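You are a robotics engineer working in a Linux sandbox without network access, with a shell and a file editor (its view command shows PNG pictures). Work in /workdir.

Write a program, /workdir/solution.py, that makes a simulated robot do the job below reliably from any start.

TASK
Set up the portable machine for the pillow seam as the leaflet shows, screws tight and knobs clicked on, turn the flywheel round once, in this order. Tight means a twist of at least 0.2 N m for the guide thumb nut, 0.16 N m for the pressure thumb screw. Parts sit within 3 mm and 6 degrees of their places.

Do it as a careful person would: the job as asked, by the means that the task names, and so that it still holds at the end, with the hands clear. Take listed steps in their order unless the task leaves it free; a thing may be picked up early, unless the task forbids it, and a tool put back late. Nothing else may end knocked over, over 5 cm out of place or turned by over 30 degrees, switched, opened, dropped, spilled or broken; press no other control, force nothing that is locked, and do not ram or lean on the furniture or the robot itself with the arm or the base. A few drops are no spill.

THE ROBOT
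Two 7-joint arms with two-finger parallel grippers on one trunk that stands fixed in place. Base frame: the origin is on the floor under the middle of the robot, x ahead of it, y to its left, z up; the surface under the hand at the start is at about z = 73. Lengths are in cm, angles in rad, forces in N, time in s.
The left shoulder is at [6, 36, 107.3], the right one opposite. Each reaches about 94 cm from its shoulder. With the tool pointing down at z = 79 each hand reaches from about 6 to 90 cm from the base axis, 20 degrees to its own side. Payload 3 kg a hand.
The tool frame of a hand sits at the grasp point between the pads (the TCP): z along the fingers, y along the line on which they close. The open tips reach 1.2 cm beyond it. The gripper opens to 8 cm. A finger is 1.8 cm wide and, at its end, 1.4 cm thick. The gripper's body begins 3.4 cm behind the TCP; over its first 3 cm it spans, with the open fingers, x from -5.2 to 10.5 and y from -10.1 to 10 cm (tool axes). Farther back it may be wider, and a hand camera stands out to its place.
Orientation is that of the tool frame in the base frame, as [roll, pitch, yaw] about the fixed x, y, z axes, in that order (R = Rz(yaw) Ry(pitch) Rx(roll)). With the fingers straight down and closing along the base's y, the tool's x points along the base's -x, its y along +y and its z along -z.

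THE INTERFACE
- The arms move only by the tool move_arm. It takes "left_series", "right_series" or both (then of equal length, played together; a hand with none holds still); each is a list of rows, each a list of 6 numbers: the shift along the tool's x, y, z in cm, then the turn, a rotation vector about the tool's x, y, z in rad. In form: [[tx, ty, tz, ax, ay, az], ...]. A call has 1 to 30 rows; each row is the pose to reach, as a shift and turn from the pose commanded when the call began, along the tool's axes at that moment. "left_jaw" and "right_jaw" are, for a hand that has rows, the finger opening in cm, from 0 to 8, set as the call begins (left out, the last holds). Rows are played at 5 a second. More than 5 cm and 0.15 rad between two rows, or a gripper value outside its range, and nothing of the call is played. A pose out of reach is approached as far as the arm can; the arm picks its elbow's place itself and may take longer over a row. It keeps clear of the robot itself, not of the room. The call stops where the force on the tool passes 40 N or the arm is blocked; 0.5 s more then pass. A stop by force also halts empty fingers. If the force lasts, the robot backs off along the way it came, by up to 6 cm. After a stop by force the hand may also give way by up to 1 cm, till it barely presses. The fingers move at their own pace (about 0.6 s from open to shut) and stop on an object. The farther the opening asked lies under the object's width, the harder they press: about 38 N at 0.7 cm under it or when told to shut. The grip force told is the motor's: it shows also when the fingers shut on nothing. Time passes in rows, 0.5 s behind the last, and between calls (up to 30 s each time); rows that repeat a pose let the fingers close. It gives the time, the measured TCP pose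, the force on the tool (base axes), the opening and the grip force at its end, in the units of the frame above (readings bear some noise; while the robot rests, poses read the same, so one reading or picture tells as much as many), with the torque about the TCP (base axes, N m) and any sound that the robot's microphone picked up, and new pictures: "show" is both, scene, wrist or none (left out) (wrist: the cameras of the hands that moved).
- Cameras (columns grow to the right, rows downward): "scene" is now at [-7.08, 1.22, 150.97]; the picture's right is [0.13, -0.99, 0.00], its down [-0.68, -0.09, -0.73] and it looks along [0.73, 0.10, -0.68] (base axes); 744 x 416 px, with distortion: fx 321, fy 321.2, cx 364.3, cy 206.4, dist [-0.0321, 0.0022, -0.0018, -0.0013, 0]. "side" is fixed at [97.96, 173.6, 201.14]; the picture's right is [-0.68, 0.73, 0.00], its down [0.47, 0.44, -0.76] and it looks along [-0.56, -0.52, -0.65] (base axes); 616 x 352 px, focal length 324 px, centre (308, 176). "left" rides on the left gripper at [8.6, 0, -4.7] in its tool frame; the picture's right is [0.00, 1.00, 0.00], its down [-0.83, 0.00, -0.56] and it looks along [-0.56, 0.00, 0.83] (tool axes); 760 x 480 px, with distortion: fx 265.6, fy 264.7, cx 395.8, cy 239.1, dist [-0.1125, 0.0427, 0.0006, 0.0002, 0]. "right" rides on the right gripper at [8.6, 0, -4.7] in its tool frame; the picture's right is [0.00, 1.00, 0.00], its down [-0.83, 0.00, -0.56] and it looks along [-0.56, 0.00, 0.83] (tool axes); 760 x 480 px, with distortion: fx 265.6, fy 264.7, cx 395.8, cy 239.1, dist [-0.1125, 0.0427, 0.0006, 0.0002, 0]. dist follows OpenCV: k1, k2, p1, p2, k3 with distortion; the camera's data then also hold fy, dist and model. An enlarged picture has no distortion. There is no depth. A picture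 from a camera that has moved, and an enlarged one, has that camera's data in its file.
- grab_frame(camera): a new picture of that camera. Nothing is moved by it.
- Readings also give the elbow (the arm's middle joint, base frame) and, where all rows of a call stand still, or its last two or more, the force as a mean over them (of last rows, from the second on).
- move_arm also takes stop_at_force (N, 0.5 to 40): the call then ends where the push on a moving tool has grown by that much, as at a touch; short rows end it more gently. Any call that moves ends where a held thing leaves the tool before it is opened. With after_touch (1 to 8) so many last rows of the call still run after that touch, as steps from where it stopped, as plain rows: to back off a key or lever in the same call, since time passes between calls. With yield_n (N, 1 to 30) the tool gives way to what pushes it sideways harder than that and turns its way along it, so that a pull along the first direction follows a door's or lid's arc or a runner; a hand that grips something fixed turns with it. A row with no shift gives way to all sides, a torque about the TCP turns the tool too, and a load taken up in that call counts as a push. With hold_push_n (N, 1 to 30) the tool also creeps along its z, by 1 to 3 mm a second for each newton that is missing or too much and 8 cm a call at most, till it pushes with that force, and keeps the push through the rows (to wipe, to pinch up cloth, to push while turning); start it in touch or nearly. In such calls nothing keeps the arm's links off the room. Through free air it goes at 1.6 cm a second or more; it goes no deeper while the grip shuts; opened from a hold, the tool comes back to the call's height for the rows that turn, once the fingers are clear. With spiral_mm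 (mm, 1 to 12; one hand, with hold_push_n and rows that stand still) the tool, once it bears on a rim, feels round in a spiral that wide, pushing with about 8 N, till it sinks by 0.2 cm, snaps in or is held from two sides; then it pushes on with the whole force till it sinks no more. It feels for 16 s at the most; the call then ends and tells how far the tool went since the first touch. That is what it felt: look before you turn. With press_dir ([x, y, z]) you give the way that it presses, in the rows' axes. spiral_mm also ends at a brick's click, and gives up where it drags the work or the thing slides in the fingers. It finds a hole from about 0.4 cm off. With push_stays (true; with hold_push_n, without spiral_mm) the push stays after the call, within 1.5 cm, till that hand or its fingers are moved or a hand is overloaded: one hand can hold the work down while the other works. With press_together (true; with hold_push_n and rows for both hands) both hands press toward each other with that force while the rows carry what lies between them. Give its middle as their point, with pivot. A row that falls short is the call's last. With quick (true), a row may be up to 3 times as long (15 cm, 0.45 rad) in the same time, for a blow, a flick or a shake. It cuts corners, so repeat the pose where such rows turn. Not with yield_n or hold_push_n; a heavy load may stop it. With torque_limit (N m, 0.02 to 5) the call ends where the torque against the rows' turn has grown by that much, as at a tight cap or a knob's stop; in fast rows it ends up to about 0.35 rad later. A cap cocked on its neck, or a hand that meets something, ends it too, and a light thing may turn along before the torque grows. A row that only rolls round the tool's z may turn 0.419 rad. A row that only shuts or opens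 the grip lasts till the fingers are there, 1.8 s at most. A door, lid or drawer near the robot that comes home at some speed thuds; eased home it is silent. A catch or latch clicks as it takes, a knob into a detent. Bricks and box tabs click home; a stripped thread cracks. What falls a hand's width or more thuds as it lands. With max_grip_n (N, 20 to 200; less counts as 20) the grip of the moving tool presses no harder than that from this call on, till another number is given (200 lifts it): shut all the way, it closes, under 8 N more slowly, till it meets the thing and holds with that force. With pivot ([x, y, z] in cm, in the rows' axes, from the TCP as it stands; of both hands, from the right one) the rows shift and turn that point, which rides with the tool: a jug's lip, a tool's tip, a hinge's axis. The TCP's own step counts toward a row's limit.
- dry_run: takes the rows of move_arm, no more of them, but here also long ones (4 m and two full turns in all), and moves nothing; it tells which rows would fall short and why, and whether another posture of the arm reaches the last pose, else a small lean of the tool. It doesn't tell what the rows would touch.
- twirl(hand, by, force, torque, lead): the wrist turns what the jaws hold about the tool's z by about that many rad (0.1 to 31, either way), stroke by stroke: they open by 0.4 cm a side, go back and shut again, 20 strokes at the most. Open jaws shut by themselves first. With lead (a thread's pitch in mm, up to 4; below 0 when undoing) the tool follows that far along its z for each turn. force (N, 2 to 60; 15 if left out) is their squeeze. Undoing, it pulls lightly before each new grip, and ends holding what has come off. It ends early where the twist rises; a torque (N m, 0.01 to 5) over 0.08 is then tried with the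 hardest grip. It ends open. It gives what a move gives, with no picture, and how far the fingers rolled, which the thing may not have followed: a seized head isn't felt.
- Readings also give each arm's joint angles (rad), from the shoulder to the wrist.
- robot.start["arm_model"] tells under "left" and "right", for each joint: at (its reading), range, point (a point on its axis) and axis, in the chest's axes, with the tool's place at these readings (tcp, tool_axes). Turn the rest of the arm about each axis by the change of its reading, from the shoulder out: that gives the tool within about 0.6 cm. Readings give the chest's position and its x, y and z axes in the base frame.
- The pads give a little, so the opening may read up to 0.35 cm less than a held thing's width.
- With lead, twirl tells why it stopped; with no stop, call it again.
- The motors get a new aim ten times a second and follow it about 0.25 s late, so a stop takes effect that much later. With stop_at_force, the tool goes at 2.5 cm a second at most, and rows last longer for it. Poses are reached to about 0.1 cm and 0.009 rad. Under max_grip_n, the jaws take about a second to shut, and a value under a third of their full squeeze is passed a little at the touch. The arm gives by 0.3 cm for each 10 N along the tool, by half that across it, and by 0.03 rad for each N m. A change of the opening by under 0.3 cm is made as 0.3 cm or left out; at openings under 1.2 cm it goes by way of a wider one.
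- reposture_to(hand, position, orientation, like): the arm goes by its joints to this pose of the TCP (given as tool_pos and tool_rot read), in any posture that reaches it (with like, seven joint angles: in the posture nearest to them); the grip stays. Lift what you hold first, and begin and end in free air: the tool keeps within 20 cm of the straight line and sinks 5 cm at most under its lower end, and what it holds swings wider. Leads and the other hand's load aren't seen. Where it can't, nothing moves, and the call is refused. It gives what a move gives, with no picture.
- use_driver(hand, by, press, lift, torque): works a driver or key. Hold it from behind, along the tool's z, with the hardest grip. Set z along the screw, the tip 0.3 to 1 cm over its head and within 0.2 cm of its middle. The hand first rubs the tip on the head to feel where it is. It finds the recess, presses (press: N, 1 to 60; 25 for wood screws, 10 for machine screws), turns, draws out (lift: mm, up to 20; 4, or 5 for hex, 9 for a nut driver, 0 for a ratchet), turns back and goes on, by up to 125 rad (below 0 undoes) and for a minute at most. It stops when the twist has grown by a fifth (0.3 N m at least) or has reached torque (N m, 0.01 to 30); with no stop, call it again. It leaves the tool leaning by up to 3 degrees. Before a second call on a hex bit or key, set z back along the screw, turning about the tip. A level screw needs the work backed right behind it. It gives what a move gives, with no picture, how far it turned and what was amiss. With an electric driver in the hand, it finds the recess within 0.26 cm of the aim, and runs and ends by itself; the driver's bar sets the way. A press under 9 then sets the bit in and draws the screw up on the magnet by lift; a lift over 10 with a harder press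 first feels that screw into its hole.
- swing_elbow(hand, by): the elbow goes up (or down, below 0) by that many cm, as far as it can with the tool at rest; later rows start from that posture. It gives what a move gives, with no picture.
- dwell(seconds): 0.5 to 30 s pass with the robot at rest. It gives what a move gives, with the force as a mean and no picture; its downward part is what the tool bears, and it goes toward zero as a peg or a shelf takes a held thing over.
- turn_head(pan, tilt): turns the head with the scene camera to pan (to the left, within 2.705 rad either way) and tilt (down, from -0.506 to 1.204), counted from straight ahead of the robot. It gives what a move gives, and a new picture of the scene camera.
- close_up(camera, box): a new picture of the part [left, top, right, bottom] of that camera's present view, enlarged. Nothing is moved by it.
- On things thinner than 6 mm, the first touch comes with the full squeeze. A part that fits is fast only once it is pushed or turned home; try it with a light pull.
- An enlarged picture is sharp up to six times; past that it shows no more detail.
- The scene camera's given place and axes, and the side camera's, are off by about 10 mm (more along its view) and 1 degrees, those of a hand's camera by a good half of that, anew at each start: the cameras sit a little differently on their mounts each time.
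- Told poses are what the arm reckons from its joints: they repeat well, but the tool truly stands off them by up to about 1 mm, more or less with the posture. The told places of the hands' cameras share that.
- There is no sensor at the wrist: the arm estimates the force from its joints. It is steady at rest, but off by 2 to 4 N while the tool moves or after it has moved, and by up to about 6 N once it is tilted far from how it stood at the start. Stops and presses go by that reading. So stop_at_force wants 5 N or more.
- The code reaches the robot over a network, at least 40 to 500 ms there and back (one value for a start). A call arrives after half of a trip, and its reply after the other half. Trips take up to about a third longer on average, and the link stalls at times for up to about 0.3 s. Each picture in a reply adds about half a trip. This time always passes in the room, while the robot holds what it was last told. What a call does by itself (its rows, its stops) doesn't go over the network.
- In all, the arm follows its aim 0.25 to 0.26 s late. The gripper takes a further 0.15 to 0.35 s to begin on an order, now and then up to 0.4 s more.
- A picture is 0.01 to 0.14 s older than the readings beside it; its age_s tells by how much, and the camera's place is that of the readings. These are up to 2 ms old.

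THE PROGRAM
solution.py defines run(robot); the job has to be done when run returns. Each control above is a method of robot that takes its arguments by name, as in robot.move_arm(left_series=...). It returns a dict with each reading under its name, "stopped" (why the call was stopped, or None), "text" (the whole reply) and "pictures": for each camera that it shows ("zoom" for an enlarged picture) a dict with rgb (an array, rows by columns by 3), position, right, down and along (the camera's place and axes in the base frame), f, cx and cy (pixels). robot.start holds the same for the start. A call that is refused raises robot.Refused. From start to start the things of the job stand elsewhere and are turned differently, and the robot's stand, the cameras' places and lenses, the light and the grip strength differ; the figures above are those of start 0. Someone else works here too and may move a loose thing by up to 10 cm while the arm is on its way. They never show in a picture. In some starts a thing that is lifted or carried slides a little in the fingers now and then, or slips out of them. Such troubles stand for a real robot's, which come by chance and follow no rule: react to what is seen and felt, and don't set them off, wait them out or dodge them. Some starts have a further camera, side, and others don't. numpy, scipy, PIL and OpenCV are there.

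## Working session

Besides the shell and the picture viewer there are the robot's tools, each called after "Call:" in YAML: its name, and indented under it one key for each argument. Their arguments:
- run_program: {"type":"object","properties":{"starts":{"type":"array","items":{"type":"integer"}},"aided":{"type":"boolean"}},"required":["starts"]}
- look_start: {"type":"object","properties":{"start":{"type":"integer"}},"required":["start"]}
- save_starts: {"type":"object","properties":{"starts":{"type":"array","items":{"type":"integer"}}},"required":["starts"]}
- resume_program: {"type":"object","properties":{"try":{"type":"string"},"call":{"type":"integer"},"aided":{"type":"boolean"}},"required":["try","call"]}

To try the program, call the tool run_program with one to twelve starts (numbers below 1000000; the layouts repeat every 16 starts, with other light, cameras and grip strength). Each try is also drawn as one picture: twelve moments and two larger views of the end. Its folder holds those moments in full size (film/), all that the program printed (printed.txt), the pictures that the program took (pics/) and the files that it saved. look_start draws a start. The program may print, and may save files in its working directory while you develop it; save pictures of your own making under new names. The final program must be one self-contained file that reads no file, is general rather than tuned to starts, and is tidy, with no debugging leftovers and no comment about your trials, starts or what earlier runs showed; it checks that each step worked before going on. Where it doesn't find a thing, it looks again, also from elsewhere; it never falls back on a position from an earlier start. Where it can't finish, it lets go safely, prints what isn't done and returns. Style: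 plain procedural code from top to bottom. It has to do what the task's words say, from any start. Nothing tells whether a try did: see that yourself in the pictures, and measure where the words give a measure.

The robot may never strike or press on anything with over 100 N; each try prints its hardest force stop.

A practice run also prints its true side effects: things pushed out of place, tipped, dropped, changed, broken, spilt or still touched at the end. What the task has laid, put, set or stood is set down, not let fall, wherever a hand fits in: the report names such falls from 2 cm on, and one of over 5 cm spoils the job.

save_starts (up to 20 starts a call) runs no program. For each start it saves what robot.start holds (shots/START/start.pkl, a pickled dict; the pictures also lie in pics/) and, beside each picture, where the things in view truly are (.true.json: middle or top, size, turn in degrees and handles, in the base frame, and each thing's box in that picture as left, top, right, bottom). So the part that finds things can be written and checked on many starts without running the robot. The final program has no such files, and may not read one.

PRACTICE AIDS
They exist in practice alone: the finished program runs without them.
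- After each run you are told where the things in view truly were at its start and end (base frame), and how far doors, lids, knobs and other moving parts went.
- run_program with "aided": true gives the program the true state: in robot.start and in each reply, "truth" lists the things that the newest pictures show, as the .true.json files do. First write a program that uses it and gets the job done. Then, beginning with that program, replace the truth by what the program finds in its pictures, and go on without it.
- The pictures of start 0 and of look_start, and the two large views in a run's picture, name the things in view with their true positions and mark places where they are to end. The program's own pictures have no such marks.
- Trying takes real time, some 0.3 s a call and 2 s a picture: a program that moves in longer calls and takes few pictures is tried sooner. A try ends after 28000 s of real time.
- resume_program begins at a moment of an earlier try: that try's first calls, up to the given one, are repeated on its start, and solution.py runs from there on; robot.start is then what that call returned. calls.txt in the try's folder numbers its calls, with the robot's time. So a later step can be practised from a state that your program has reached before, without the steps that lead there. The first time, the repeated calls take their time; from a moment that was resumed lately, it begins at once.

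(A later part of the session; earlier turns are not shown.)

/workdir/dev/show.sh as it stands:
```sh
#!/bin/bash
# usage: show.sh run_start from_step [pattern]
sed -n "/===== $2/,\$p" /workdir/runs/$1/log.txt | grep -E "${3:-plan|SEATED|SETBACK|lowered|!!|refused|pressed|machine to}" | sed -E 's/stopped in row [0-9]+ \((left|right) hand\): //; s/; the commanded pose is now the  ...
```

Call:
run_program:
  starts: [190,196,197,198,199,200,201,202,203,204,205,206]
  aided: true

```text
start 190: the program ran to its end; ended at 2206 s after 1012 calls; force stops 0; side effects: none; picture: runs/050_start190/film.png
truly, at the start (base frame, cm): portable machine middle [59.6, 15.6, 84.2], turned -7.0 degrees; bobbin case middle [46.9, 41.2, 74.4], turned -83.0 degrees; wound bobbin middle [55.9, 48.0, 74.3], turned -178.0 degrees; throat plate middle [56.2, 42.8, 74.7], turned -83.0 degrees; bobbin cover middle [45.1, 46.4, 74.5], turned 85.0 degrees; half-inch edge guide middle [78.0, 36.3, 73.6], turned -149.0 degrees; bed extension middle [62.9, 54.1, 75.6], turned -83.0 degrees; spool felt middle [61.8, -13.5, 74.7], turned -90.0 degrees; top spool middle [45.1, -20.0, 75.9], turned 157.0 degrees; spare bobbin middle [49.6, -19.7, 74.3], turned -62.0 degrees; guide thumb nut middle [51.4, 52.2, 74.4], turned -83.0 degrees; pressure thumb screw middle [69.2, -21.5, 74.5], turned -90.0 degrees; tension knob middle [58.3, -5.2, 73.8], turned 90.0 degrees; width knob middle [75.4, -9.8, 73.8], turned 161.0 degrees; spool holder pin middle [64.2, -18.0, 74.5], turned -2.0 degrees; spool cap middle [43.5, -2.0, 73.6], turned -164.0 degrees
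truly, at the end (base frame, cm): portable machine middle [66.4, 19.8, 84.2], turned -90.0 degrees; throat plate middle [64.8, 29.2, 78.4], turned -90.0 degrees; bobbin cover middle [63.2, 29.1, 79.0], turned 90.0 degrees; half-inch edge guide middle [63.7, 24.8, 78.8], turned -89.0 degrees; bed extension middle [66.3, 35.5, 76.3], turned -90.0 degrees; spool felt middle [68.3, 11.5, 94.8], turned 89.0 degrees; top spool middle [68.3, 11.5, 97.2], turned 68.0 degrees; spare bobbin middle [68.4, 5.1, 94.4], turned 13.0 degrees; guide thumb nut middle [61.5, 23.1, 79.9], turned -36.0 degrees; pressure thumb screw middle [68.3, 29.7, 94.4], turned 38.0 degrees; tension knob middle [68.3, 23.9, 94.3], turned 30.0 degrees; width knob middle [68.4, 17.9, 94.3], turned -141.0 degrees; spool holder pin middle [68.4, 11.5, 96.9], turned -146.0 degrees; spool cap middle [68.4, 11.5, 100.1], turned -135.0 degrees; flywheel middle [68.5, 0.6, 89.8], turned to 372.1 degrees (shut 0.0, open 360.0); thread parts tray middle [58.0, -17.5, 74.0], turned -90.0 degrees
truly, parts that move: flywheel turns from 0 (shut) to 360 (open) degrees: 372.1 at the start, 372.1 to 372.1 on the way, 372.1 at the end
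The machine is set up and its flywheel turned round once.

start 196: the program ran to its end; ended at 1647 s after 1008 calls; force stops 0; side effects: none; picture: runs/050_start196/film.png
truly, at the start (base frame, cm): portable machine middle [65.3, 13.9, 84.2], turned 44.0 degrees; bobbin case middle [51.8, 38.0, 74.4], turned -90.0 degrees; wound bobbin middle [52.8, 43.2, 74.3], turned 88.0 degrees; throat plate middle [61.3, 38.5, 74.7], turned -90.0 degrees; bobbin cover middle [51.8, 49.7, 74.5], turned -90.0 degrees; half-inch edge guide middle [72.6, 39.0, 74.3], turned -90.0 degrees; bed extension middle [69.2, 49.0, 75.6], turned -90.0 degrees; spool felt middle [66.8, -18.5, 74.7], turned -90.0 degrees; top spool middle [59.6, -24.2, 75.9], turned 138.0 degrees; spare bobbin middle [49.1, -27.1, 74.3], turned -165.0 degrees; guide thumb nut middle [57.2, 46.9, 74.4], turned 113.0 degrees; pressure thumb screw middle [80.9, -8.7, 73.8], turned -27.0 degrees; tension knob middle [53.2, -21.8, 74.5], turned -146.0 degrees; width knob middle [81.4, -26.4, 73.8], turned -113.0 degrees; spool holder pin middle [66.6, -22.9, 74.5], turned 117.0 degrees; spool cap middle [59.1, -16.4, 74.3], turned 105.0 degrees
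truly, at the end (base frame, cm): portable machine middle [67.0, 11.7, 84.2], turned -112.0 degrees; bobbin case middle [67.5, 21.6, 77.5], turned -157.0 degrees; wound bobbin middle [67.4, 21.5, 77.6], turned 81.0 degrees; throat plate middle [61.9, 30.6, 74.0], turned -89.0 degrees; bobbin cover middle [51.8, 49.7, 74.5], turned -90.0 degrees; half-inch edge guide middle [72.6, 39.0, 74.3], turned -90.0 degrees; bed extension middle [69.2, 49.0, 75.6], turned -90.0 degrees; spool felt middle [66.8, -18.5, 74.7], turned -90.0 degrees; top spool middle [59.6, -24.2, 75.9], turned 138.0 degrees; spare bobbin middle [49.1, -27.1, 74.3], turned -165.0 degrees; guide thumb nut middle [57.2, 46.9, 74.4], turned 113.0 degrees; pressure thumb screw middle [80.9, -8.7, 73.8], turned -27.0 degrees; tension knob middle [53.2, -21.8, 74.5], turned -146.0 degrees; width knob middle [81.4, -26.4, 73.8], turned -113.0 degrees; spool holder pin middle [66.6, -22.9, 74.5], turned 117.0 degrees; spool cap middle [59.1, -16.4, 74.3], turned 105.0 degrees
plate: stopped in row 9 (left hand): the held thing left the tool
plate: stopped in row 5 (left hand): the force on the tool changed by as much as was asked
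plate: the plate is nowhere to be seen
plate: the plate is not where it was
plate: the plate is nowhere to be seen
plate: no hand gets at the plate
plate: the plate is nowhere to be seen
plate: no hand gets at the plate
plate: the plate is nowhere to be seen
plate: the plate is not where it was
Not done: plate, cover, guide, nut, extension, width knob, tension knob, screw, spare bobbin, pin, felt, spool, cap, flywheel.

start 197: the program ran to its end; ended at 3007 s after 1406 calls; force stops 0; side effects: none; picture: runs/050_start197/film.png
truly, at the start (base frame, cm): portable machine middle [73.2, 8.2, 84.2], turned -88.0 degrees; bobbin case middle [55.4, 35.7, 74.4], turned -136.0 degrees; wound bobbin middle [65.1, 38.6, 74.3], turned 174.0 degrees; throat plate middle [66.3, 33.5, 74.7], turned -90.0 degrees; bobbin cover middle [54.8, 44.8, 74.5], turned -173.0 degrees; half-inch edge guide middle [78.2, 34.5, 74.3], turned -150.0 degrees; bed extension middle [74.2, 44.0, 75.6], turned -90.0 degrees; spool felt middle [71.8, -23.5, 74.7], turned -90.0 degrees; top spool middle [61.1, -32.9, 75.9], turned 126.0 degrees; spare bobbin middle [55.0, -34.2, 74.3], turned -104.0 degrees; guide thumb nut middle [62.5, 43.5, 74.4], turned -90.0 degrees; pressure thumb screw middle [85.0, -19.8, 73.8], turned 141.0 degrees; tension knob middle [70.4, -14.4, 73.8], turned 140.0 degrees; width knob middle [85.1, -33.1, 73.8], turned -107.0 degrees; spool holder pin middle [75.6, -30.4, 74.5], turned -65.0 degrees; spool cap middle [57.6, -11.9, 73.6], turned 128.0 degrees
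truly, at the end (base frame, cm): portable machine middle [74.2, 8.9, 84.2], turned -87.0 degrees; throat plate middle [72.2, 18.2, 78.4], turned -88.0 degrees; bobbin cover middle [70.5, 18.0, 79.0], turned -88.0 degrees; half-inch edge guide middle [71.2, 13.8, 78.8], turned -86.0 degrees; bed extension middle [73.4, 24.6, 76.3], turned -88.0 degrees; spool felt middle [76.4, 0.7, 94.8], turned -6.0 degrees; top spool middle [76.4, 0.6, 97.2], turned 158.0 degrees; spare bobbin middle [76.8, -5.7, 94.4], turned -148.0 degrees; guide thumb nut middle [69.1, 11.9, 79.9], turned -141.0 degrees; pressure thumb screw middle [75.6, 18.9, 94.4], turned 163.0 degrees; tension knob middle [75.9, 13.1, 94.3], turned 157.0 degrees; width knob middle [76.2, 7.1, 94.3], turned 167.0 degrees; spool holder pin middle [76.4, 0.7, 97.0], turned 139.0 degrees; spool cap middle [76.4, 0.6, 100.2], turned 136.0 degrees; flywheel middle [77.0, -10.2, 89.8], turned to 371.6 degrees (shut 0.0, open 360.0)
truly, parts that move: flywheel turns from 0 (shut) to 360 (open) degrees: 371.6 at the start, 371.6 to 371.6 on the way, 371.6 at the end
case: the case is not where it was
plate: stopped in row 6 (left hand): the held thing left the tool
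nut: stopped in row 11 (left hand): the held thing left the tool
width knob: stopped in row 11 (right hand): the held thing left the tool
pin: stopped in row 1 (right hand): the arm was blocked
felt: the felt does not go home
The machine is set up and its flywheel turned round once.

start 198: the program ran to its end; ended at 1921 s after 937 calls; force stops 0; side effects: none; picture: runs/050_start198/film.png
truly, at the start (base frame, cm): portable machine middle [69.2, 0.6, 84.2], turned 53.0 degrees; bobbin case middle [56.8, 28.0, 74.4], turned -90.0 degrees; wound bobbin middle [56.8, 34.0, 74.3], turned -90.0 degrees; throat plate middle [66.3, 28.5, 74.7], turned -90.0 degrees; bobbin cover middle [56.8, 39.7, 74.5], turned -90.0 degrees; half-inch edge guide middle [77.9, 28.2, 74.3], turned 132.0 degrees; bed extension middle [74.2, 39.0, 75.6], turned -90.0 degrees; spool felt middle [71.8, -28.5, 74.7], turned -90.0 degrees; top spool middle [65.4, -34.9, 75.9], turned 163.0 degrees; spare bobbin middle [52.4, -42.2, 73.6], turned 116.0 degrees; guide thumb nut middle [62.5, 36.9, 74.4], turned 22.0 degrees; pressure thumb screw middle [76.8, -33.5, 74.5], turned -18.0 degrees; tension knob middle [56.8, -28.5, 74.5], turned -90.0 degrees; width knob middle [86.2, -26.5, 73.8], turned -16.0 degrees; spool holder pin middle [57.7, -39.9, 74.6], turned -109.0 degrees; spool cap middle [66.3, -28.3, 74.3], turned -21.0 degrees
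truly, at the end (base frame, cm): portable machine middle [62.8, 4.2, 84.2], turned -97.0 degrees; bobbin case middle [60.6, 14.0, 77.5], turned -157.0 degrees; throat plate middle [62.3, 13.6, 78.4], turned -97.0 degrees; bobbin cover middle [60.6, 13.8, 79.0], turned -97.0 degrees; half-inch edge guide middle [60.6, 9.5, 78.8], turned -95.0 degrees; bed extension middle [64.5, 19.8, 76.3], turned -97.0 degrees; spool felt middle [63.6, -4.2, 94.8], turned -64.0 degrees; top spool middle [63.6, -4.3, 97.2], turned -171.0 degrees; spare bobbin middle [63.0, -10.6, 94.4], turned 170.0 degrees; guide thumb nut middle [58.3, 8.0, 79.9], turned 47.0 degrees; pressure thumb screw middle [65.8, 13.8, 94.4], turned -69.0 degrees; tension knob middle [65.1, 8.0, 94.3], turned -6.0 degrees; width knob middle [64.4, 2.1, 94.3], turned 7.0 degrees; spool holder pin middle [63.7, -4.3, 96.9], turned 130.0 degrees; spool cap middle [63.7, -4.3, 100.1], turned -52.0 degrees; flywheel middle [62.4, -15.1, 89.8], turned to 369.4 degrees (shut 0.0, open 360.0)
truly, parts that move: flywheel turns from 0 (shut) to 360 (open) degrees: 369.4 at the start, 369.4 to 369.4 on the way, 369.4 at the end
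The machine is set up and its flywheel turned round once.

start 199: the program ran to its end; ended at 2198 s after 965 calls; force stops 0; side effects: none; picture: runs/050_start199/film.png
truly, at the start (base frame, cm): portable machine middle [59.5, 9.0, 84.2], turned -167.0 degrees; bobbin case middle [46.8, 38.0, 74.4], turned -90.0 degrees; wound bobbin middle [46.8, 44.0, 74.3], turned -90.0 degrees; throat plate middle [56.3, 38.5, 74.7], turned -90.0 degrees; bobbin cover middle [46.8, 49.7, 74.5], turned -90.0 degrees; half-inch edge guide middle [67.6, 39.0, 74.3], turned -90.0 degrees; bed extension middle [64.2, 49.0, 75.6], turned -90.0 degrees; spool felt middle [61.8, -18.5, 74.7], turned -90.0 degrees; top spool middle [59.2, -26.6, 75.9], turned 89.0 degrees; spare bobbin middle [58.5, -33.0, 73.6], turned -94.0 degrees; guide thumb nut middle [53.2, 45.3, 74.4], turned -54.0 degrees; pressure thumb screw middle [76.2, -26.8, 73.8], turned -140.0 degrees; tension knob middle [58.0, -8.0, 73.8], turned 0.0 degrees; width knob middle [71.1, -20.5, 74.5], turned 149.0 degrees; spool holder pin middle [63.8, -26.3, 74.5], turned 144.0 degrees; spool cap middle [47.8, -19.7, 74.3], turned -61.0 degrees
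truly, at the end (base frame, cm): portable machine middle [71.5, 12.6, 84.2], turned -89.0 degrees; throat plate middle [69.7, 21.9, 78.4], turned -89.0 degrees; bobbin cover middle [68.1, 21.8, 79.0], turned -89.0 degrees; half-inch edge guide middle [68.7, 17.6, 78.8], turned -89.0 degrees; bed extension middle [71.2, 28.3, 76.3], turned -89.0 degrees; spool felt middle [73.5, 4.4, 94.8], turned 76.0 degrees; top spool middle [73.5, 4.4, 97.2], turned 105.0 degrees; spare bobbin middle [73.7, -2.0, 94.4], turned -63.0 degrees; guide thumb nut middle [66.5, 15.8, 79.9], turned -71.0 degrees; pressure thumb screw middle [73.2, 22.5, 94.4], turned -74.0 degrees; tension knob middle [73.3, 16.7, 94.3], turned -29.0 degrees; width knob middle [73.4, 10.7, 94.3], turned 180.0 degrees; spool holder pin middle [73.6, 4.4, 97.0], turned -134.0 degrees; spool cap middle [73.6, 4.4, 100.2], turned -165.0 degrees; flywheel middle [73.8, -6.5, 89.8], turned to 373.2 degrees (shut 0.0, open 360.0); thread parts tray middle [58.0, -22.5, 74.0], turned -90.0 degrees
truly, parts that move: flywheel turns from 0 (shut) to 360 (open) degrees: 373.2 at the start, 373.2 to 373.2 on the way, 373.2 at the end
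The machine is set up and its flywheel turned round once.

start 200: the simulator could not run this start; take another

start 201: the program ran to its end; ended at 2013 s after 927 calls; force stops 0; side effects: none; picture: runs/050_start201/film.png
truly, at the start (base frame, cm): portable machine middle [77.0, 11.1, 84.2], turned 171.0 degrees; bobbin case middle [60.9, 32.9, 74.4], turned -89.0 degrees; wound bobbin middle [62.0, 39.1, 74.3], turned 85.0 degrees; throat plate middle [70.4, 33.6, 74.7], turned -89.0 degrees; bobbin cover middle [60.6, 44.5, 74.5], turned -89.0 degrees; half-inch edge guide middle [81.7, 34.3, 74.3], turned -89.0 degrees; bed extension middle [78.0, 44.3, 75.6], turned -89.0 degrees; spool felt middle [76.8, -23.5, 74.7], turned -90.0 degrees; top spool middle [69.2, -31.5, 75.9], turned -90.0 degrees; spare bobbin middle [61.8, -31.5, 74.3], turned -90.0 degrees; guide thumb nut middle [66.3, 43.5, 74.4], turned -89.0 degrees; pressure thumb screw middle [83.6, -26.4, 74.5], turned -165.0 degrees; tension knob middle [58.7, -13.1, 73.8], turned -95.0 degrees; width knob middle [90.7, -18.8, 73.8], turned -50.0 degrees; spool holder pin middle [74.9, -28.9, 74.5], turned 9.0 degrees; spool cap middle [75.5, -15.0, 73.6], turned -92.0 degrees
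truly, at the end (base frame, cm): portable machine middle [75.0, 10.9, 84.2], turned -88.0 degrees; bobbin case middle [71.5, 20.2, 77.5], turned -74.0 degrees; throat plate middle [73.2, 20.2, 78.4], turned -88.0 degrees; bobbin cover middle [71.5, 20.0, 79.0], turned -88.0 degrees; half-inch edge guide middle [72.2, 15.8, 78.8], turned -88.0 degrees; bed extension middle [74.5, 26.6, 76.3], turned -88.0 degrees; spool felt middle [77.2, 2.6, 94.8], turned 151.0 degrees; top spool middle [77.1, 2.5, 97.2], turned -59.0 degrees; spare bobbin middle [77.3, -3.8, 94.4], turned -111.0 degrees; guide thumb nut middle [70.0, 14.0, 79.9], turned -59.0 degrees; pressure thumb screw middle [76.6, 20.8, 94.4], turned -144.0 degrees; tension knob middle [76.8, 15.0, 94.3], turned -19.0 degrees; width knob middle [76.9, 9.0, 94.3], turned -91.0 degrees; spool holder pin middle [77.1, 2.6, 97.0], turned -164.0 degrees; spool cap middle [77.2, 2.6, 100.2], turned -152.0 degrees; flywheel middle [77.4, -8.3, 89.8], turned to 372.8 degrees (shut 0.0, open 360.0)
truly, parts that move: flywheel turns from 0 (shut) to 360 (open) degrees: 372.8 at the start, 372.8 to 372.8 on the way, 372.8 at the end
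The machine is set up and its flywheel turned round once.

start 202: the program ran to its end; ended at 2158 s after 1014 calls; force stops 0; side effects: none; picture: runs/050_start202/film.png
truly, at the start (base frame, cm): portable machine middle [59.0, 1.4, 84.2], turned -8.0 degrees; bobbin case middle [46.8, 28.0, 74.4], turned -90.0 degrees; wound bobbin middle [50.1, 34.5, 74.3], turned -108.0 degrees; throat plate middle [56.3, 28.5, 74.7], turned -90.0 degrees; bobbin cover middle [46.8, 39.7, 74.5], turned -90.0 degrees; half-inch edge guide middle [81.6, 20.0, 73.6], turned -67.0 degrees; bed extension middle [64.2, 39.0, 75.6], turned -90.0 degrees; spool felt middle [63.3, -29.2, 74.7], turned -91.0 degrees; top spool middle [53.1, -38.6, 75.9], turned 126.0 degrees; spare bobbin middle [48.2, -37.0, 74.3], turned -91.0 degrees; guide thumb nut middle [52.5, 38.5, 74.4], turned -90.0 degrees; pressure thumb screw middle [76.6, -37.9, 73.8], turned 163.0 degrees; tension knob middle [47.9, -21.6, 73.8], turned -9.0 degrees; width knob middle [74.3, -20.3, 73.8], turned -58.0 degrees; spool holder pin middle [62.3, -38.6, 74.5], turned -82.0 degrees; spool cap middle [48.6, -16.0, 73.6], turned 37.0 degrees
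truly, at the end (base frame, cm): portable machine middle [62.7, 4.7, 84.2], turned -97.0 degrees; bobbin case middle [60.6, 14.5, 77.5], turned -142.0 degrees; wound bobbin middle [60.6, 14.6, 77.6], turned 155.0 degrees; throat plate middle [62.3, 14.3, 78.4], turned -96.0 degrees; bobbin cover middle [60.7, 14.4, 79.0], turned -96.0 degrees; half-inch edge guide middle [60.7, 10.2, 78.8], turned -93.0 degrees; bed extension middle [64.6, 20.3, 76.3], turned -98.0 degrees; spool felt middle [63.6, -3.8, 94.8], turned -82.0 degrees; top spool middle [63.5, -3.8, 97.2], turned 150.0 degrees; spare bobbin middle [62.8, -10.1, 94.4], turned 7.0 degrees; guide thumb nut middle [58.3, 8.6, 79.9], turned -36.0 degrees; pressure thumb screw middle [65.8, 14.3, 94.4], turned 172.0 degrees; tension knob middle [65.1, 8.6, 94.3], turned -44.0 degrees; width knob middle [64.4, 2.6, 94.3], turned 10.0 degrees; spool holder pin middle [63.6, -3.7, 96.9], turned 160.0 degrees; spool cap middle [63.6, -3.7, 100.1], turned 68.0 degrees
plate: stopped in row 7 (right hand): the held thing left the tool
spool: the spool is not where it was
The machine is set up and its flywheel turned round once.

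start 203: the program ran to its end; ended at 2044 s after 957 calls; force stops 0; side effects: none; picture: runs/050_start203/film.png
truly, at the start (base frame, cm): portable machine middle [67.6, 7.0, 84.2], turned -86.0 degrees; bobbin case middle [52.7, 34.6, 74.4], turned 8.0 degrees; wound bobbin middle [46.5, 27.7, 73.6], turned -107.0 degrees; throat plate middle [61.3, 33.5, 74.7], turned -90.0 degrees; bobbin cover middle [51.8, 44.7, 74.5], turned -90.0 degrees; half-inch edge guide middle [72.6, 34.0, 74.3], turned -90.0 degrees; bed extension middle [70.2, 42.8, 75.6], turned -87.0 degrees; spool felt middle [66.8, -23.5, 74.7], turned -90.0 degrees; top spool middle [56.0, -30.2, 75.9], turned 179.0 degrees; spare bobbin middle [64.8, -32.9, 74.3], turned 6.0 degrees; guide thumb nut middle [52.6, 39.5, 74.4], turned 92.0 degrees; pressure thumb screw middle [71.1, -29.5, 74.5], turned -125.0 degrees; tension knob middle [55.1, -12.5, 73.8], turned 167.0 degrees; width knob middle [82.6, -24.3, 73.8], turned 21.0 degrees; spool holder pin middle [72.7, -34.5, 74.5], turned -174.0 degrees; spool cap middle [51.7, -23.6, 74.3], turned -54.0 degrees
truly, at the end (base frame, cm): portable machine middle [68.8, 8.0, 84.2], turned -80.0 degrees; bobbin case middle [63.9, 16.8, 77.5], turned 49.0 degrees; wound bobbin middle [63.8, 16.9, 77.6], turned -140.0 degrees; throat plate middle [65.6, 16.9, 78.4], turned -80.0 degrees; bobbin cover middle [64.0, 16.6, 79.0], turned -80.0 degrees; half-inch edge guide middle [65.3, 12.5, 78.8], turned -80.0 degrees; bed extension middle [66.1, 23.5, 76.3], turned -80.0 degrees; spool felt middle [72.1, 0.2, 94.8], turned -124.0 degrees; top spool middle [72.1, 0.2, 97.2], turned -155.0 degrees; spare bobbin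 middle [73.3, -6.1, 94.4], turned 46.0 degrees; guide thumb nut middle [63.4, 10.4, 79.9], turned 99.0 degrees; pressure thumb screw middle [69.0, 18.1, 94.4], turned -60.0 degrees; tension knob middle [70.0, 12.4, 94.3], turned 147.0 degrees; width knob middle [71.0, 6.5, 94.3], turned 58.0 degrees; spool holder pin middle [72.2, 0.2, 96.9], turned -138.0 degrees; spool cap middle [72.2, 0.2, 100.1], turned -55.0 degrees
cover: the cover is not where it was
The machine is set up and its flywheel turned round once.

start 204: the program ran to its end; ended at 2795 s after 1299 calls; force stops 0; side effects: none; picture: runs/050_start204/film.png
truly, at the start (base frame, cm): portable machine middle [64.7, 17.9, 84.2], turned 147.0 degrees; bobbin case middle [51.3, 43.1, 74.4], turned -89.0 degrees; wound bobbin middle [62.5, 49.2, 74.3], turned 32.0 degrees; throat plate middle [60.8, 43.8, 74.7], turned -89.0 degrees; bobbin cover middle [51.0, 54.8, 74.5], turned -89.0 degrees; half-inch edge guide middle [72.1, 44.5, 74.3], turned -89.0 degrees; bed extension middle [68.4, 54.5, 75.6], turned -89.0 degrees; spool felt middle [66.8, -13.5, 74.7], turned -90.0 degrees; top spool middle [57.6, -19.0, 75.9], turned 28.0 degrees; spare bobbin middle [69.2, -22.4, 74.3], turned -7.0 degrees; guide thumb nut middle [56.8, 53.7, 74.4], turned -89.0 degrees; pressure thumb screw middle [74.2, -21.5, 74.5], turned -90.0 degrees; tension knob middle [52.0, -16.6, 74.5], turned 139.0 degrees; width knob middle [79.8, -5.9, 73.8], turned 112.0 degrees; spool holder pin middle [62.9, -19.0, 74.5], turned 3.0 degrees; spool cap middle [47.1, -4.3, 73.6], turned -118.0 degrees
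truly, at the end (base frame, cm): portable machine middle [67.8, 19.4, 84.2], turned -99.0 degrees; bobbin case middle [66.0, 29.2, 77.5], turned -84.0 degrees; throat plate middle [67.7, 28.8, 78.4], turned -99.0 degrees; bobbin cover middle [66.0, 29.0, 79.0], turned -99.0 degrees; half-inch edge guide middle [65.9, 24.7, 78.8], turned -100.0 degrees; bed extension middle [70.2, 34.9, 76.3], turned -99.0 degrees; spool felt middle [68.3, 10.8, 94.8], turned 95.0 degrees; top spool middle [68.3, 10.9, 97.2], turned 49.0 degrees; spare bobbin middle [67.3, 4.5, 94.4], turned 126.0 degrees; guide thumb nut middle [63.4, 23.4, 79.9], turned 55.0 degrees; pressure thumb screw middle [71.1, 28.8, 94.4], turned -84.0 degrees; tension knob middle [70.3, 23.1, 94.3], turned 179.0 degrees; width knob middle [69.3, 17.2, 94.3], turned 87.0 degrees; spool holder pin middle [68.4, 10.9, 97.0], turned 160.0 degrees; spool cap middle [68.4, 10.9, 100.2], turned -112.0 degrees; flywheel middle [66.7, 0.1, 89.8], turned to 368.9 degrees (shut 0.0, open 360.0)
truly, parts that move: flywheel turns from 0 (shut) to 360 (open) degrees: -1.7 at the start, -1.7 to 368.9 on the way, 368.9 at the end
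plate: the plate is not where it was
nut: stopped in row 6 (left hand): the held thing left the tool
nut: stopped in row 2 (right hand): the force on the tool changed by as much as was asked
nut: the nut is not in the fingers
nut: stopped in row 14 (right hand): the arm was blocked
tension knob: stopped in row 6 (right hand): the held thing left the tool
The machine is set up and its flywheel turned round once.

start 205: the program ran to its end; ended at 2138 s after 1103 calls; force stops 0; side effects: none; picture: runs/050_start205/film.png
truly, at the start (base frame, cm): portable machine middle [53.3, -4.9, 84.2], turned 128.0 degrees; bobbin case middle [41.9, 21.2, 74.4], turned -105.0 degrees; wound bobbin middle [46.8, 16.1, 73.6], turned -7.0 degrees; throat plate middle [51.3, 23.5, 74.7], turned -90.0 degrees; bobbin cover middle [48.6, 30.3, 74.5], turned -100.0 degrees; half-inch edge guide middle [65.3, 24.9, 74.3], turned -46.0 degrees; bed extension middle [59.2, 34.0, 75.6], turned -90.0 degrees; spool felt middle [56.8, -33.5, 74.7], turned -90.0 degrees; top spool middle [50.3, -44.2, 75.9], turned 86.0 degrees; spare bobbin middle [36.1, -40.0, 73.6], turned -92.0 degrees; guide thumb nut middle [42.1, 29.5, 74.4], turned 128.0 degrees; pressure thumb screw middle [71.5, -30.7, 73.8], turned -146.0 degrees; tension knob middle [41.8, -33.5, 74.5], turned -90.0 degrees; width knob middle [64.8, -31.6, 74.5], turned -10.0 degrees; spool holder pin middle [41.8, -41.8, 74.5], turned 104.0 degrees; spool cap middle [51.8, -34.8, 74.3], turned -13.0 degrees
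truly, at the end (base frame, cm): portable machine middle [63.0, -3.2, 84.2], turned -114.0 degrees; throat plate middle [65.3, 6.0, 78.4], turned -114.0 degrees; bobbin cover middle [63.8, 6.6, 79.0], turned -114.0 degrees; half-inch edge guide middle [62.6, 2.4, 78.8], turned -113.0 degrees; bed extension middle [69.4, 11.1, 76.3], turned 66.0 degrees; spool felt middle [61.3, -11.5, 94.8], turned 14.0 degrees; top spool middle [61.3, -11.6, 97.2], turned 123.0 degrees; spare bobbin middle [58.8, -17.4, 94.4], turned 155.0 degrees; guide thumb nut middle [59.9, 1.8, 79.9], turned 27.0 degrees; pressure thumb screw middle [68.7, 5.1, 94.4], turned 41.0 degrees; tension knob middle [66.4, -0.2, 94.3], turned -54.0 degrees; width knob middle [64.0, -5.7, 94.3], turned -121.0 degrees; spool holder pin middle [61.4, -11.5, 97.0], turned -24.0 degrees; spool cap middle [61.4, -11.5, 100.2], turned -5.0 degrees; flywheel middle [57.0, -21.5, 89.8], turned to 368.5 degrees (shut 0.0, open 360.0); thread parts tray middle [53.0, -37.5, 74.0], turned -90.0 degrees
truly, parts that move: flywheel turns from 0 (shut) to 360 (open) degrees: 368.5 at the start, 368.5 to 368.5 on the way, 368.5 at the end
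screw: the screw is not where it was
felt: the felt does not go home
The machine is set up and its flywheel turned round once.

start 206: the program ran to its end; ended at 2036 s after 993 calls; force stops 0; side effects: none; picture: runs/050_start206/film.png
truly, at the start (base frame, cm): portable machine middle [59.6, 15.6, 84.2], turned -7.0 degrees; bobbin case middle [46.9, 41.2, 74.4], turned -83.0 degrees; wound bobbin middle [55.9, 48.0, 74.3], turned -178.0 degrees; throat plate middle [56.2, 42.8, 74.7], turned -83.0 degrees; bobbin cover middle [45.1, 46.4, 74.5], turned 85.0 degrees; half-inch edge guide middle [78.0, 36.3, 73.6], turned -149.0 degrees; bed extension middle [62.9, 54.1, 75.6], turned -83.0 degrees; spool felt middle [61.8, -13.5, 74.7], turned -90.0 degrees; top spool middle [45.1, -20.0, 75.9], turned 157.0 degrees; spare bobbin middle [49.6, -19.7, 74.3], turned -62.0 degrees; guide thumb nut middle [51.4, 52.2, 74.4], turned -83.0 degrees; pressure thumb screw middle [69.2, -21.5, 74.5], turned -90.0 degrees; tension knob middle [58.3, -5.2, 73.8], turned 90.0 degrees; width knob middle [75.4, -9.8, 73.8], turned 161.0 degrees; spool holder pin middle [64.2, -18.0, 74.5], turned -2.0 degrees; spool cap middle [43.5, -2.0, 73.6], turned -164.0 degrees
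truly, at the end (base frame, cm): portable machine middle [64.8, 20.4, 84.2], turned -87.0 degrees; throat plate middle [62.8, 29.6, 78.4], turned -87.0 degrees; bobbin cover middle [61.1, 29.4, 79.0], turned 93.0 degrees; half-inch edge guide middle [61.9, 25.1, 78.8], turned -87.0 degrees; bed extension middle [63.9, 36.0, 76.3], turned -87.0 degrees; spool felt middle [67.1, 12.2, 94.8], turned 93.0 degrees; top spool middle [67.1, 12.2, 97.2], turned 56.0 degrees; spare bobbin middle [67.5, 5.8, 94.4], turned 16.0 degrees; guide thumb nut middle [59.7, 23.4, 79.9], turned -37.0 degrees; pressure thumb screw middle [66.2, 30.3, 94.4], turned -32.0 degrees; tension knob middle [66.5, 24.6, 94.3], turned 33.0 degrees; width knob middle [66.8, 18.6, 94.3], turned 180.0 degrees; spool holder pin middle [67.2, 12.2, 96.9], turned -162.0 degrees; spool cap middle [67.2, 12.2, 100.1], turned -146.0 degrees; flywheel middle [67.8, 1.3, 89.8], turned to 372.0 degrees (shut 0.0, open 360.0); thread parts tray middle [58.0, -17.5, 74.0], turned -90.0 degrees
truly, parts that move: flywheel turns from 0 (shut) to 360 (open) degrees: 372 at the start, 372 to 372 on the way, 372 at the end
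The machine is set up and its flywheel turned round once.
```

```bash
cd /workdir; W=150 dev/show.sh 050_start196 plate . | sed -E 's/^\[([0-9]+) [0-9]+s\]/\1/' | head -50
```

```text
163 ===== plate
164 plan plate l(59,38) y-0 t31 m3.9 l(66,22) y-20 t31 m1.5 True
167 seen 0.88 [0.04 0.02 -0.04] ERR [0.06 -0.1 0.05] tilt 0/0
169 seen 0.93 [0. 0. 0.] ERR [0.06 -0.1 0.05] tilt 0/0
171 seen 0.93 [-0.01 -0. 0.01] ERR [0.05 -0.1 0.06] tilt 0/0
176 gripped 5.5 5.6
178 in hand 0.94 0.95 [-0.05 -0.07 -0.28] ERR [0.09 -0.17 0.06] tilt 0/0
178 route (array([6.76, 14.34]), 9)
179 stopped row 9 (left hand): the held thing left the tool; [-0.7, 0.5, -0.9] short by [0.25 -1.68 0.94]
179 SETBACK the held thing left the tool
197 found plate 0.66 ERR [-0. 0.96 0.03] tilt 170/8
205 found plate 0.46 ERR [3.37 -9.53 4.42] tilt 180/8
213 found plate 0.69 ERR [6.23 -9.57 3.95] tilt 0/8
214 swing off [0.188, 0.056, 0.262, 1.93, -0.009, 1.241, 0.106] [0.41 0.06 0.04 1.93 0.01 1.25 0.09] None
284 found plate 0.65 ERR [-0.02 -0.14 0.07] tilt 171/8
284 plan drag plate
288 seen 0.53 [0.11 0.03 -0.03] ERR [0.09 -0.12 0.04] tilt 171/8
289 stopped row 5 (left hand): the force on the tool changed [-1.2, 0.1, 0.0] short by [3.1 1.1 -0.07]
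289 SETBACK the force on the tool changed by as much as was asked
290 MOVED [0.6 -0.1 0. -2. 0.]
290 SHIFT case [0.9 -0.1 0.] since 289 move_arm hands 11 70
307 found plate 0.44 ERR [7.44 -14.8 20.33] tilt 180/8
315 found plate 0.37 ERR [-0.3 -0.05 0.66] tilt 0/8
323 found plate 0.39 ERR [-0.29 -0.11 0.61] tilt 0/8
324 swing off [0.173, 0.059, 0.278, 1.927, -0.007, 1.248, 0.103] [0.41 0.06 0.04 1.93 0.01 1.25 0.09] None
394 found plate 0.47 ERR [-0.01 0.99 0.03] tilt 180/8
394 SETBACK the plate is nowhere to be seen
466 found plate 0.53 ERR [-0.09 0.55 0.33] tilt 158/8
466 plan drag plate
470 seen 0.44 [0.17 0.07 -0.18] ERR [0.09 0.62 0.16] tilt 158/8
472 seen 0.26 [-0.1 -0.24 0.08] ERR [-0.01 0.38 0.24] tilt 158/8
472 SETBACK the plate is not where it was
490 found plate 0.33 ERR [-0.26 -0.21 0.28] tilt 180/8
498 found plate 0.36 ERR [-0.3 -0.06 0.21] tilt 180/8
506 found plate 0.26 ERR [8.17 -11.82 19.76] tilt 0/8
507 swing off [0.162, 0.058, 0.286, 1.93, -0.005, 1.241, 0.105] [0.41 0.06 0.04 1.93 0.01 1.25 0.09] None
577 found plate 0.40 ERR [-0.16 0.28 0.24] tilt 0/8
577 SETBACK the plate is nowhere to be seen
649 found plate 0.65 ERR [0.03 -0.09 0.12] tilt 10/8
649 plan drag plate
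649 SETBACK no hand gets at the plate
666 found plate 0.41 ERR [7.82 -15.32 19.84] tilt 180/8
674 found plate 0.30 ERR [7.9 -14.76 20.94] tilt 180/8
682 found plate 0.30 ERR [7.9 -14.76 20.94] tilt 180/8
683 swing off [0.169, 0.059, 0.283, 1.927, -0.007, 1.248, 0.105] [0.41 0.06 0.04 1.93 0.01 1.25 0.09] None
753 found plate 0.40 ERR [-0.38 0.18 0.62] tilt 180/8
753 SETBACK the plate is nowhere to be seen
825 found plate 0.66 ERR [0.03 -0.09 0.08] tilt 9/8
825 plan drag plate
825 SETBACK no hand gets at the plate
```

```bash
cd /workdir && for s in 197 202; do W=150 dev/show.sh 050_start$s plate . | sed '/SETBACK/q' | tail -6 | sed -E 's/^\[([0-9]+) [0-9]+s\]/\1/'; echo; done; for d in runs/050_*; do [ -f $d/log.txt ] && echo -n "${d: -3}: $(sed -n '/===== plate/,/===== cover/p' $d/log.txt | grep -A99 'machine 0' | grep lowered | sed -E 's/.*lowered \[ *[^ ]+ +[^ ]+ +([^] ]+) *\].*tilt (.*)/\1(\2)/' | tr '\n' ' ') | "; done
```

```text
186 seen 0.88 [-0.03 -0.01 -0.02] ERR [-0.03 0.12 0.05] tilt 0/0
188 seen 0.87 [-0.03 -0. 0.04] ERR [-0.06 0.12 0.09] tilt 0/0
190 seen 0.92 [0. -0. -0.] ERR [-0.05 0.12 0.09] tilt 0/0
192 gripped 5.53 5.6
193 stopped row 6 (left hand): the held thing left the tool; [-0.9, 0.6, -1.9] short by [0.02 -0.01 -0.03]
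193 SETBACK the held thing left the tool

166 seen 0.91 [0.01 -0. -0.01] ERR [-0.12 0.05 0.08] tilt 0/0
171 gripped 5.48 5.6
173 in hand 0.76 0.79 [0.03 0.05 0.57] ERR [-0.14 -0.02 -0.03] tilt 1/0
173 route (array([6.93, 14.42]), 9)
174 stopped row 7 (right hand): the held thing left the tool; [-0.2, -0.6, 1.0] short by [0.71 -4.53 2.08]
174 SETBACK the held thing left the tool

190: 0.09(0/0)  | 196:  | 197: -0.09(0/0)  | 198: -0.09(0/0)  | 199: -0.08(0/0)  | 200:  | 201: -0.04(0/0)  | 202: -0.15(0/0)  | 203: -0.1(0/0)  | 204: -0.13(0/2)  | 205: 0.02(0/0)  | 206: -0.02(0/0)  | 
```

```bash
cd /workdir; ls; ls runs | tail -20; wc -l src/*.py
```

```text
dev
final_a.py
pics
runs
shots
solution.py
src
src_044
start0
summ.py
049_start189
049_start190
049_start191
049_start192
049_start193
049_start194
049_start195
049_start196
050_start190
050_start196
050_start197
050_start198
050_start199
050_start200
050_start201
050_start202
050_start203
050_start204
050_start205
050_start206
    93 src/10_head.py
   120 src/20_shapes.py
    86 src/22_models.py
    53 src/24_steps.py
   107 src/30_camera.py
    66 src/32_fit.py
   303 src/34_find.py
   154 src/40_arm.py
   401 src/42_plan.py
   150 src/50_move.py
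    88 src/52_survey.py
   573 src/60_work.py
    55 src/90_run.py
  2249 total
```

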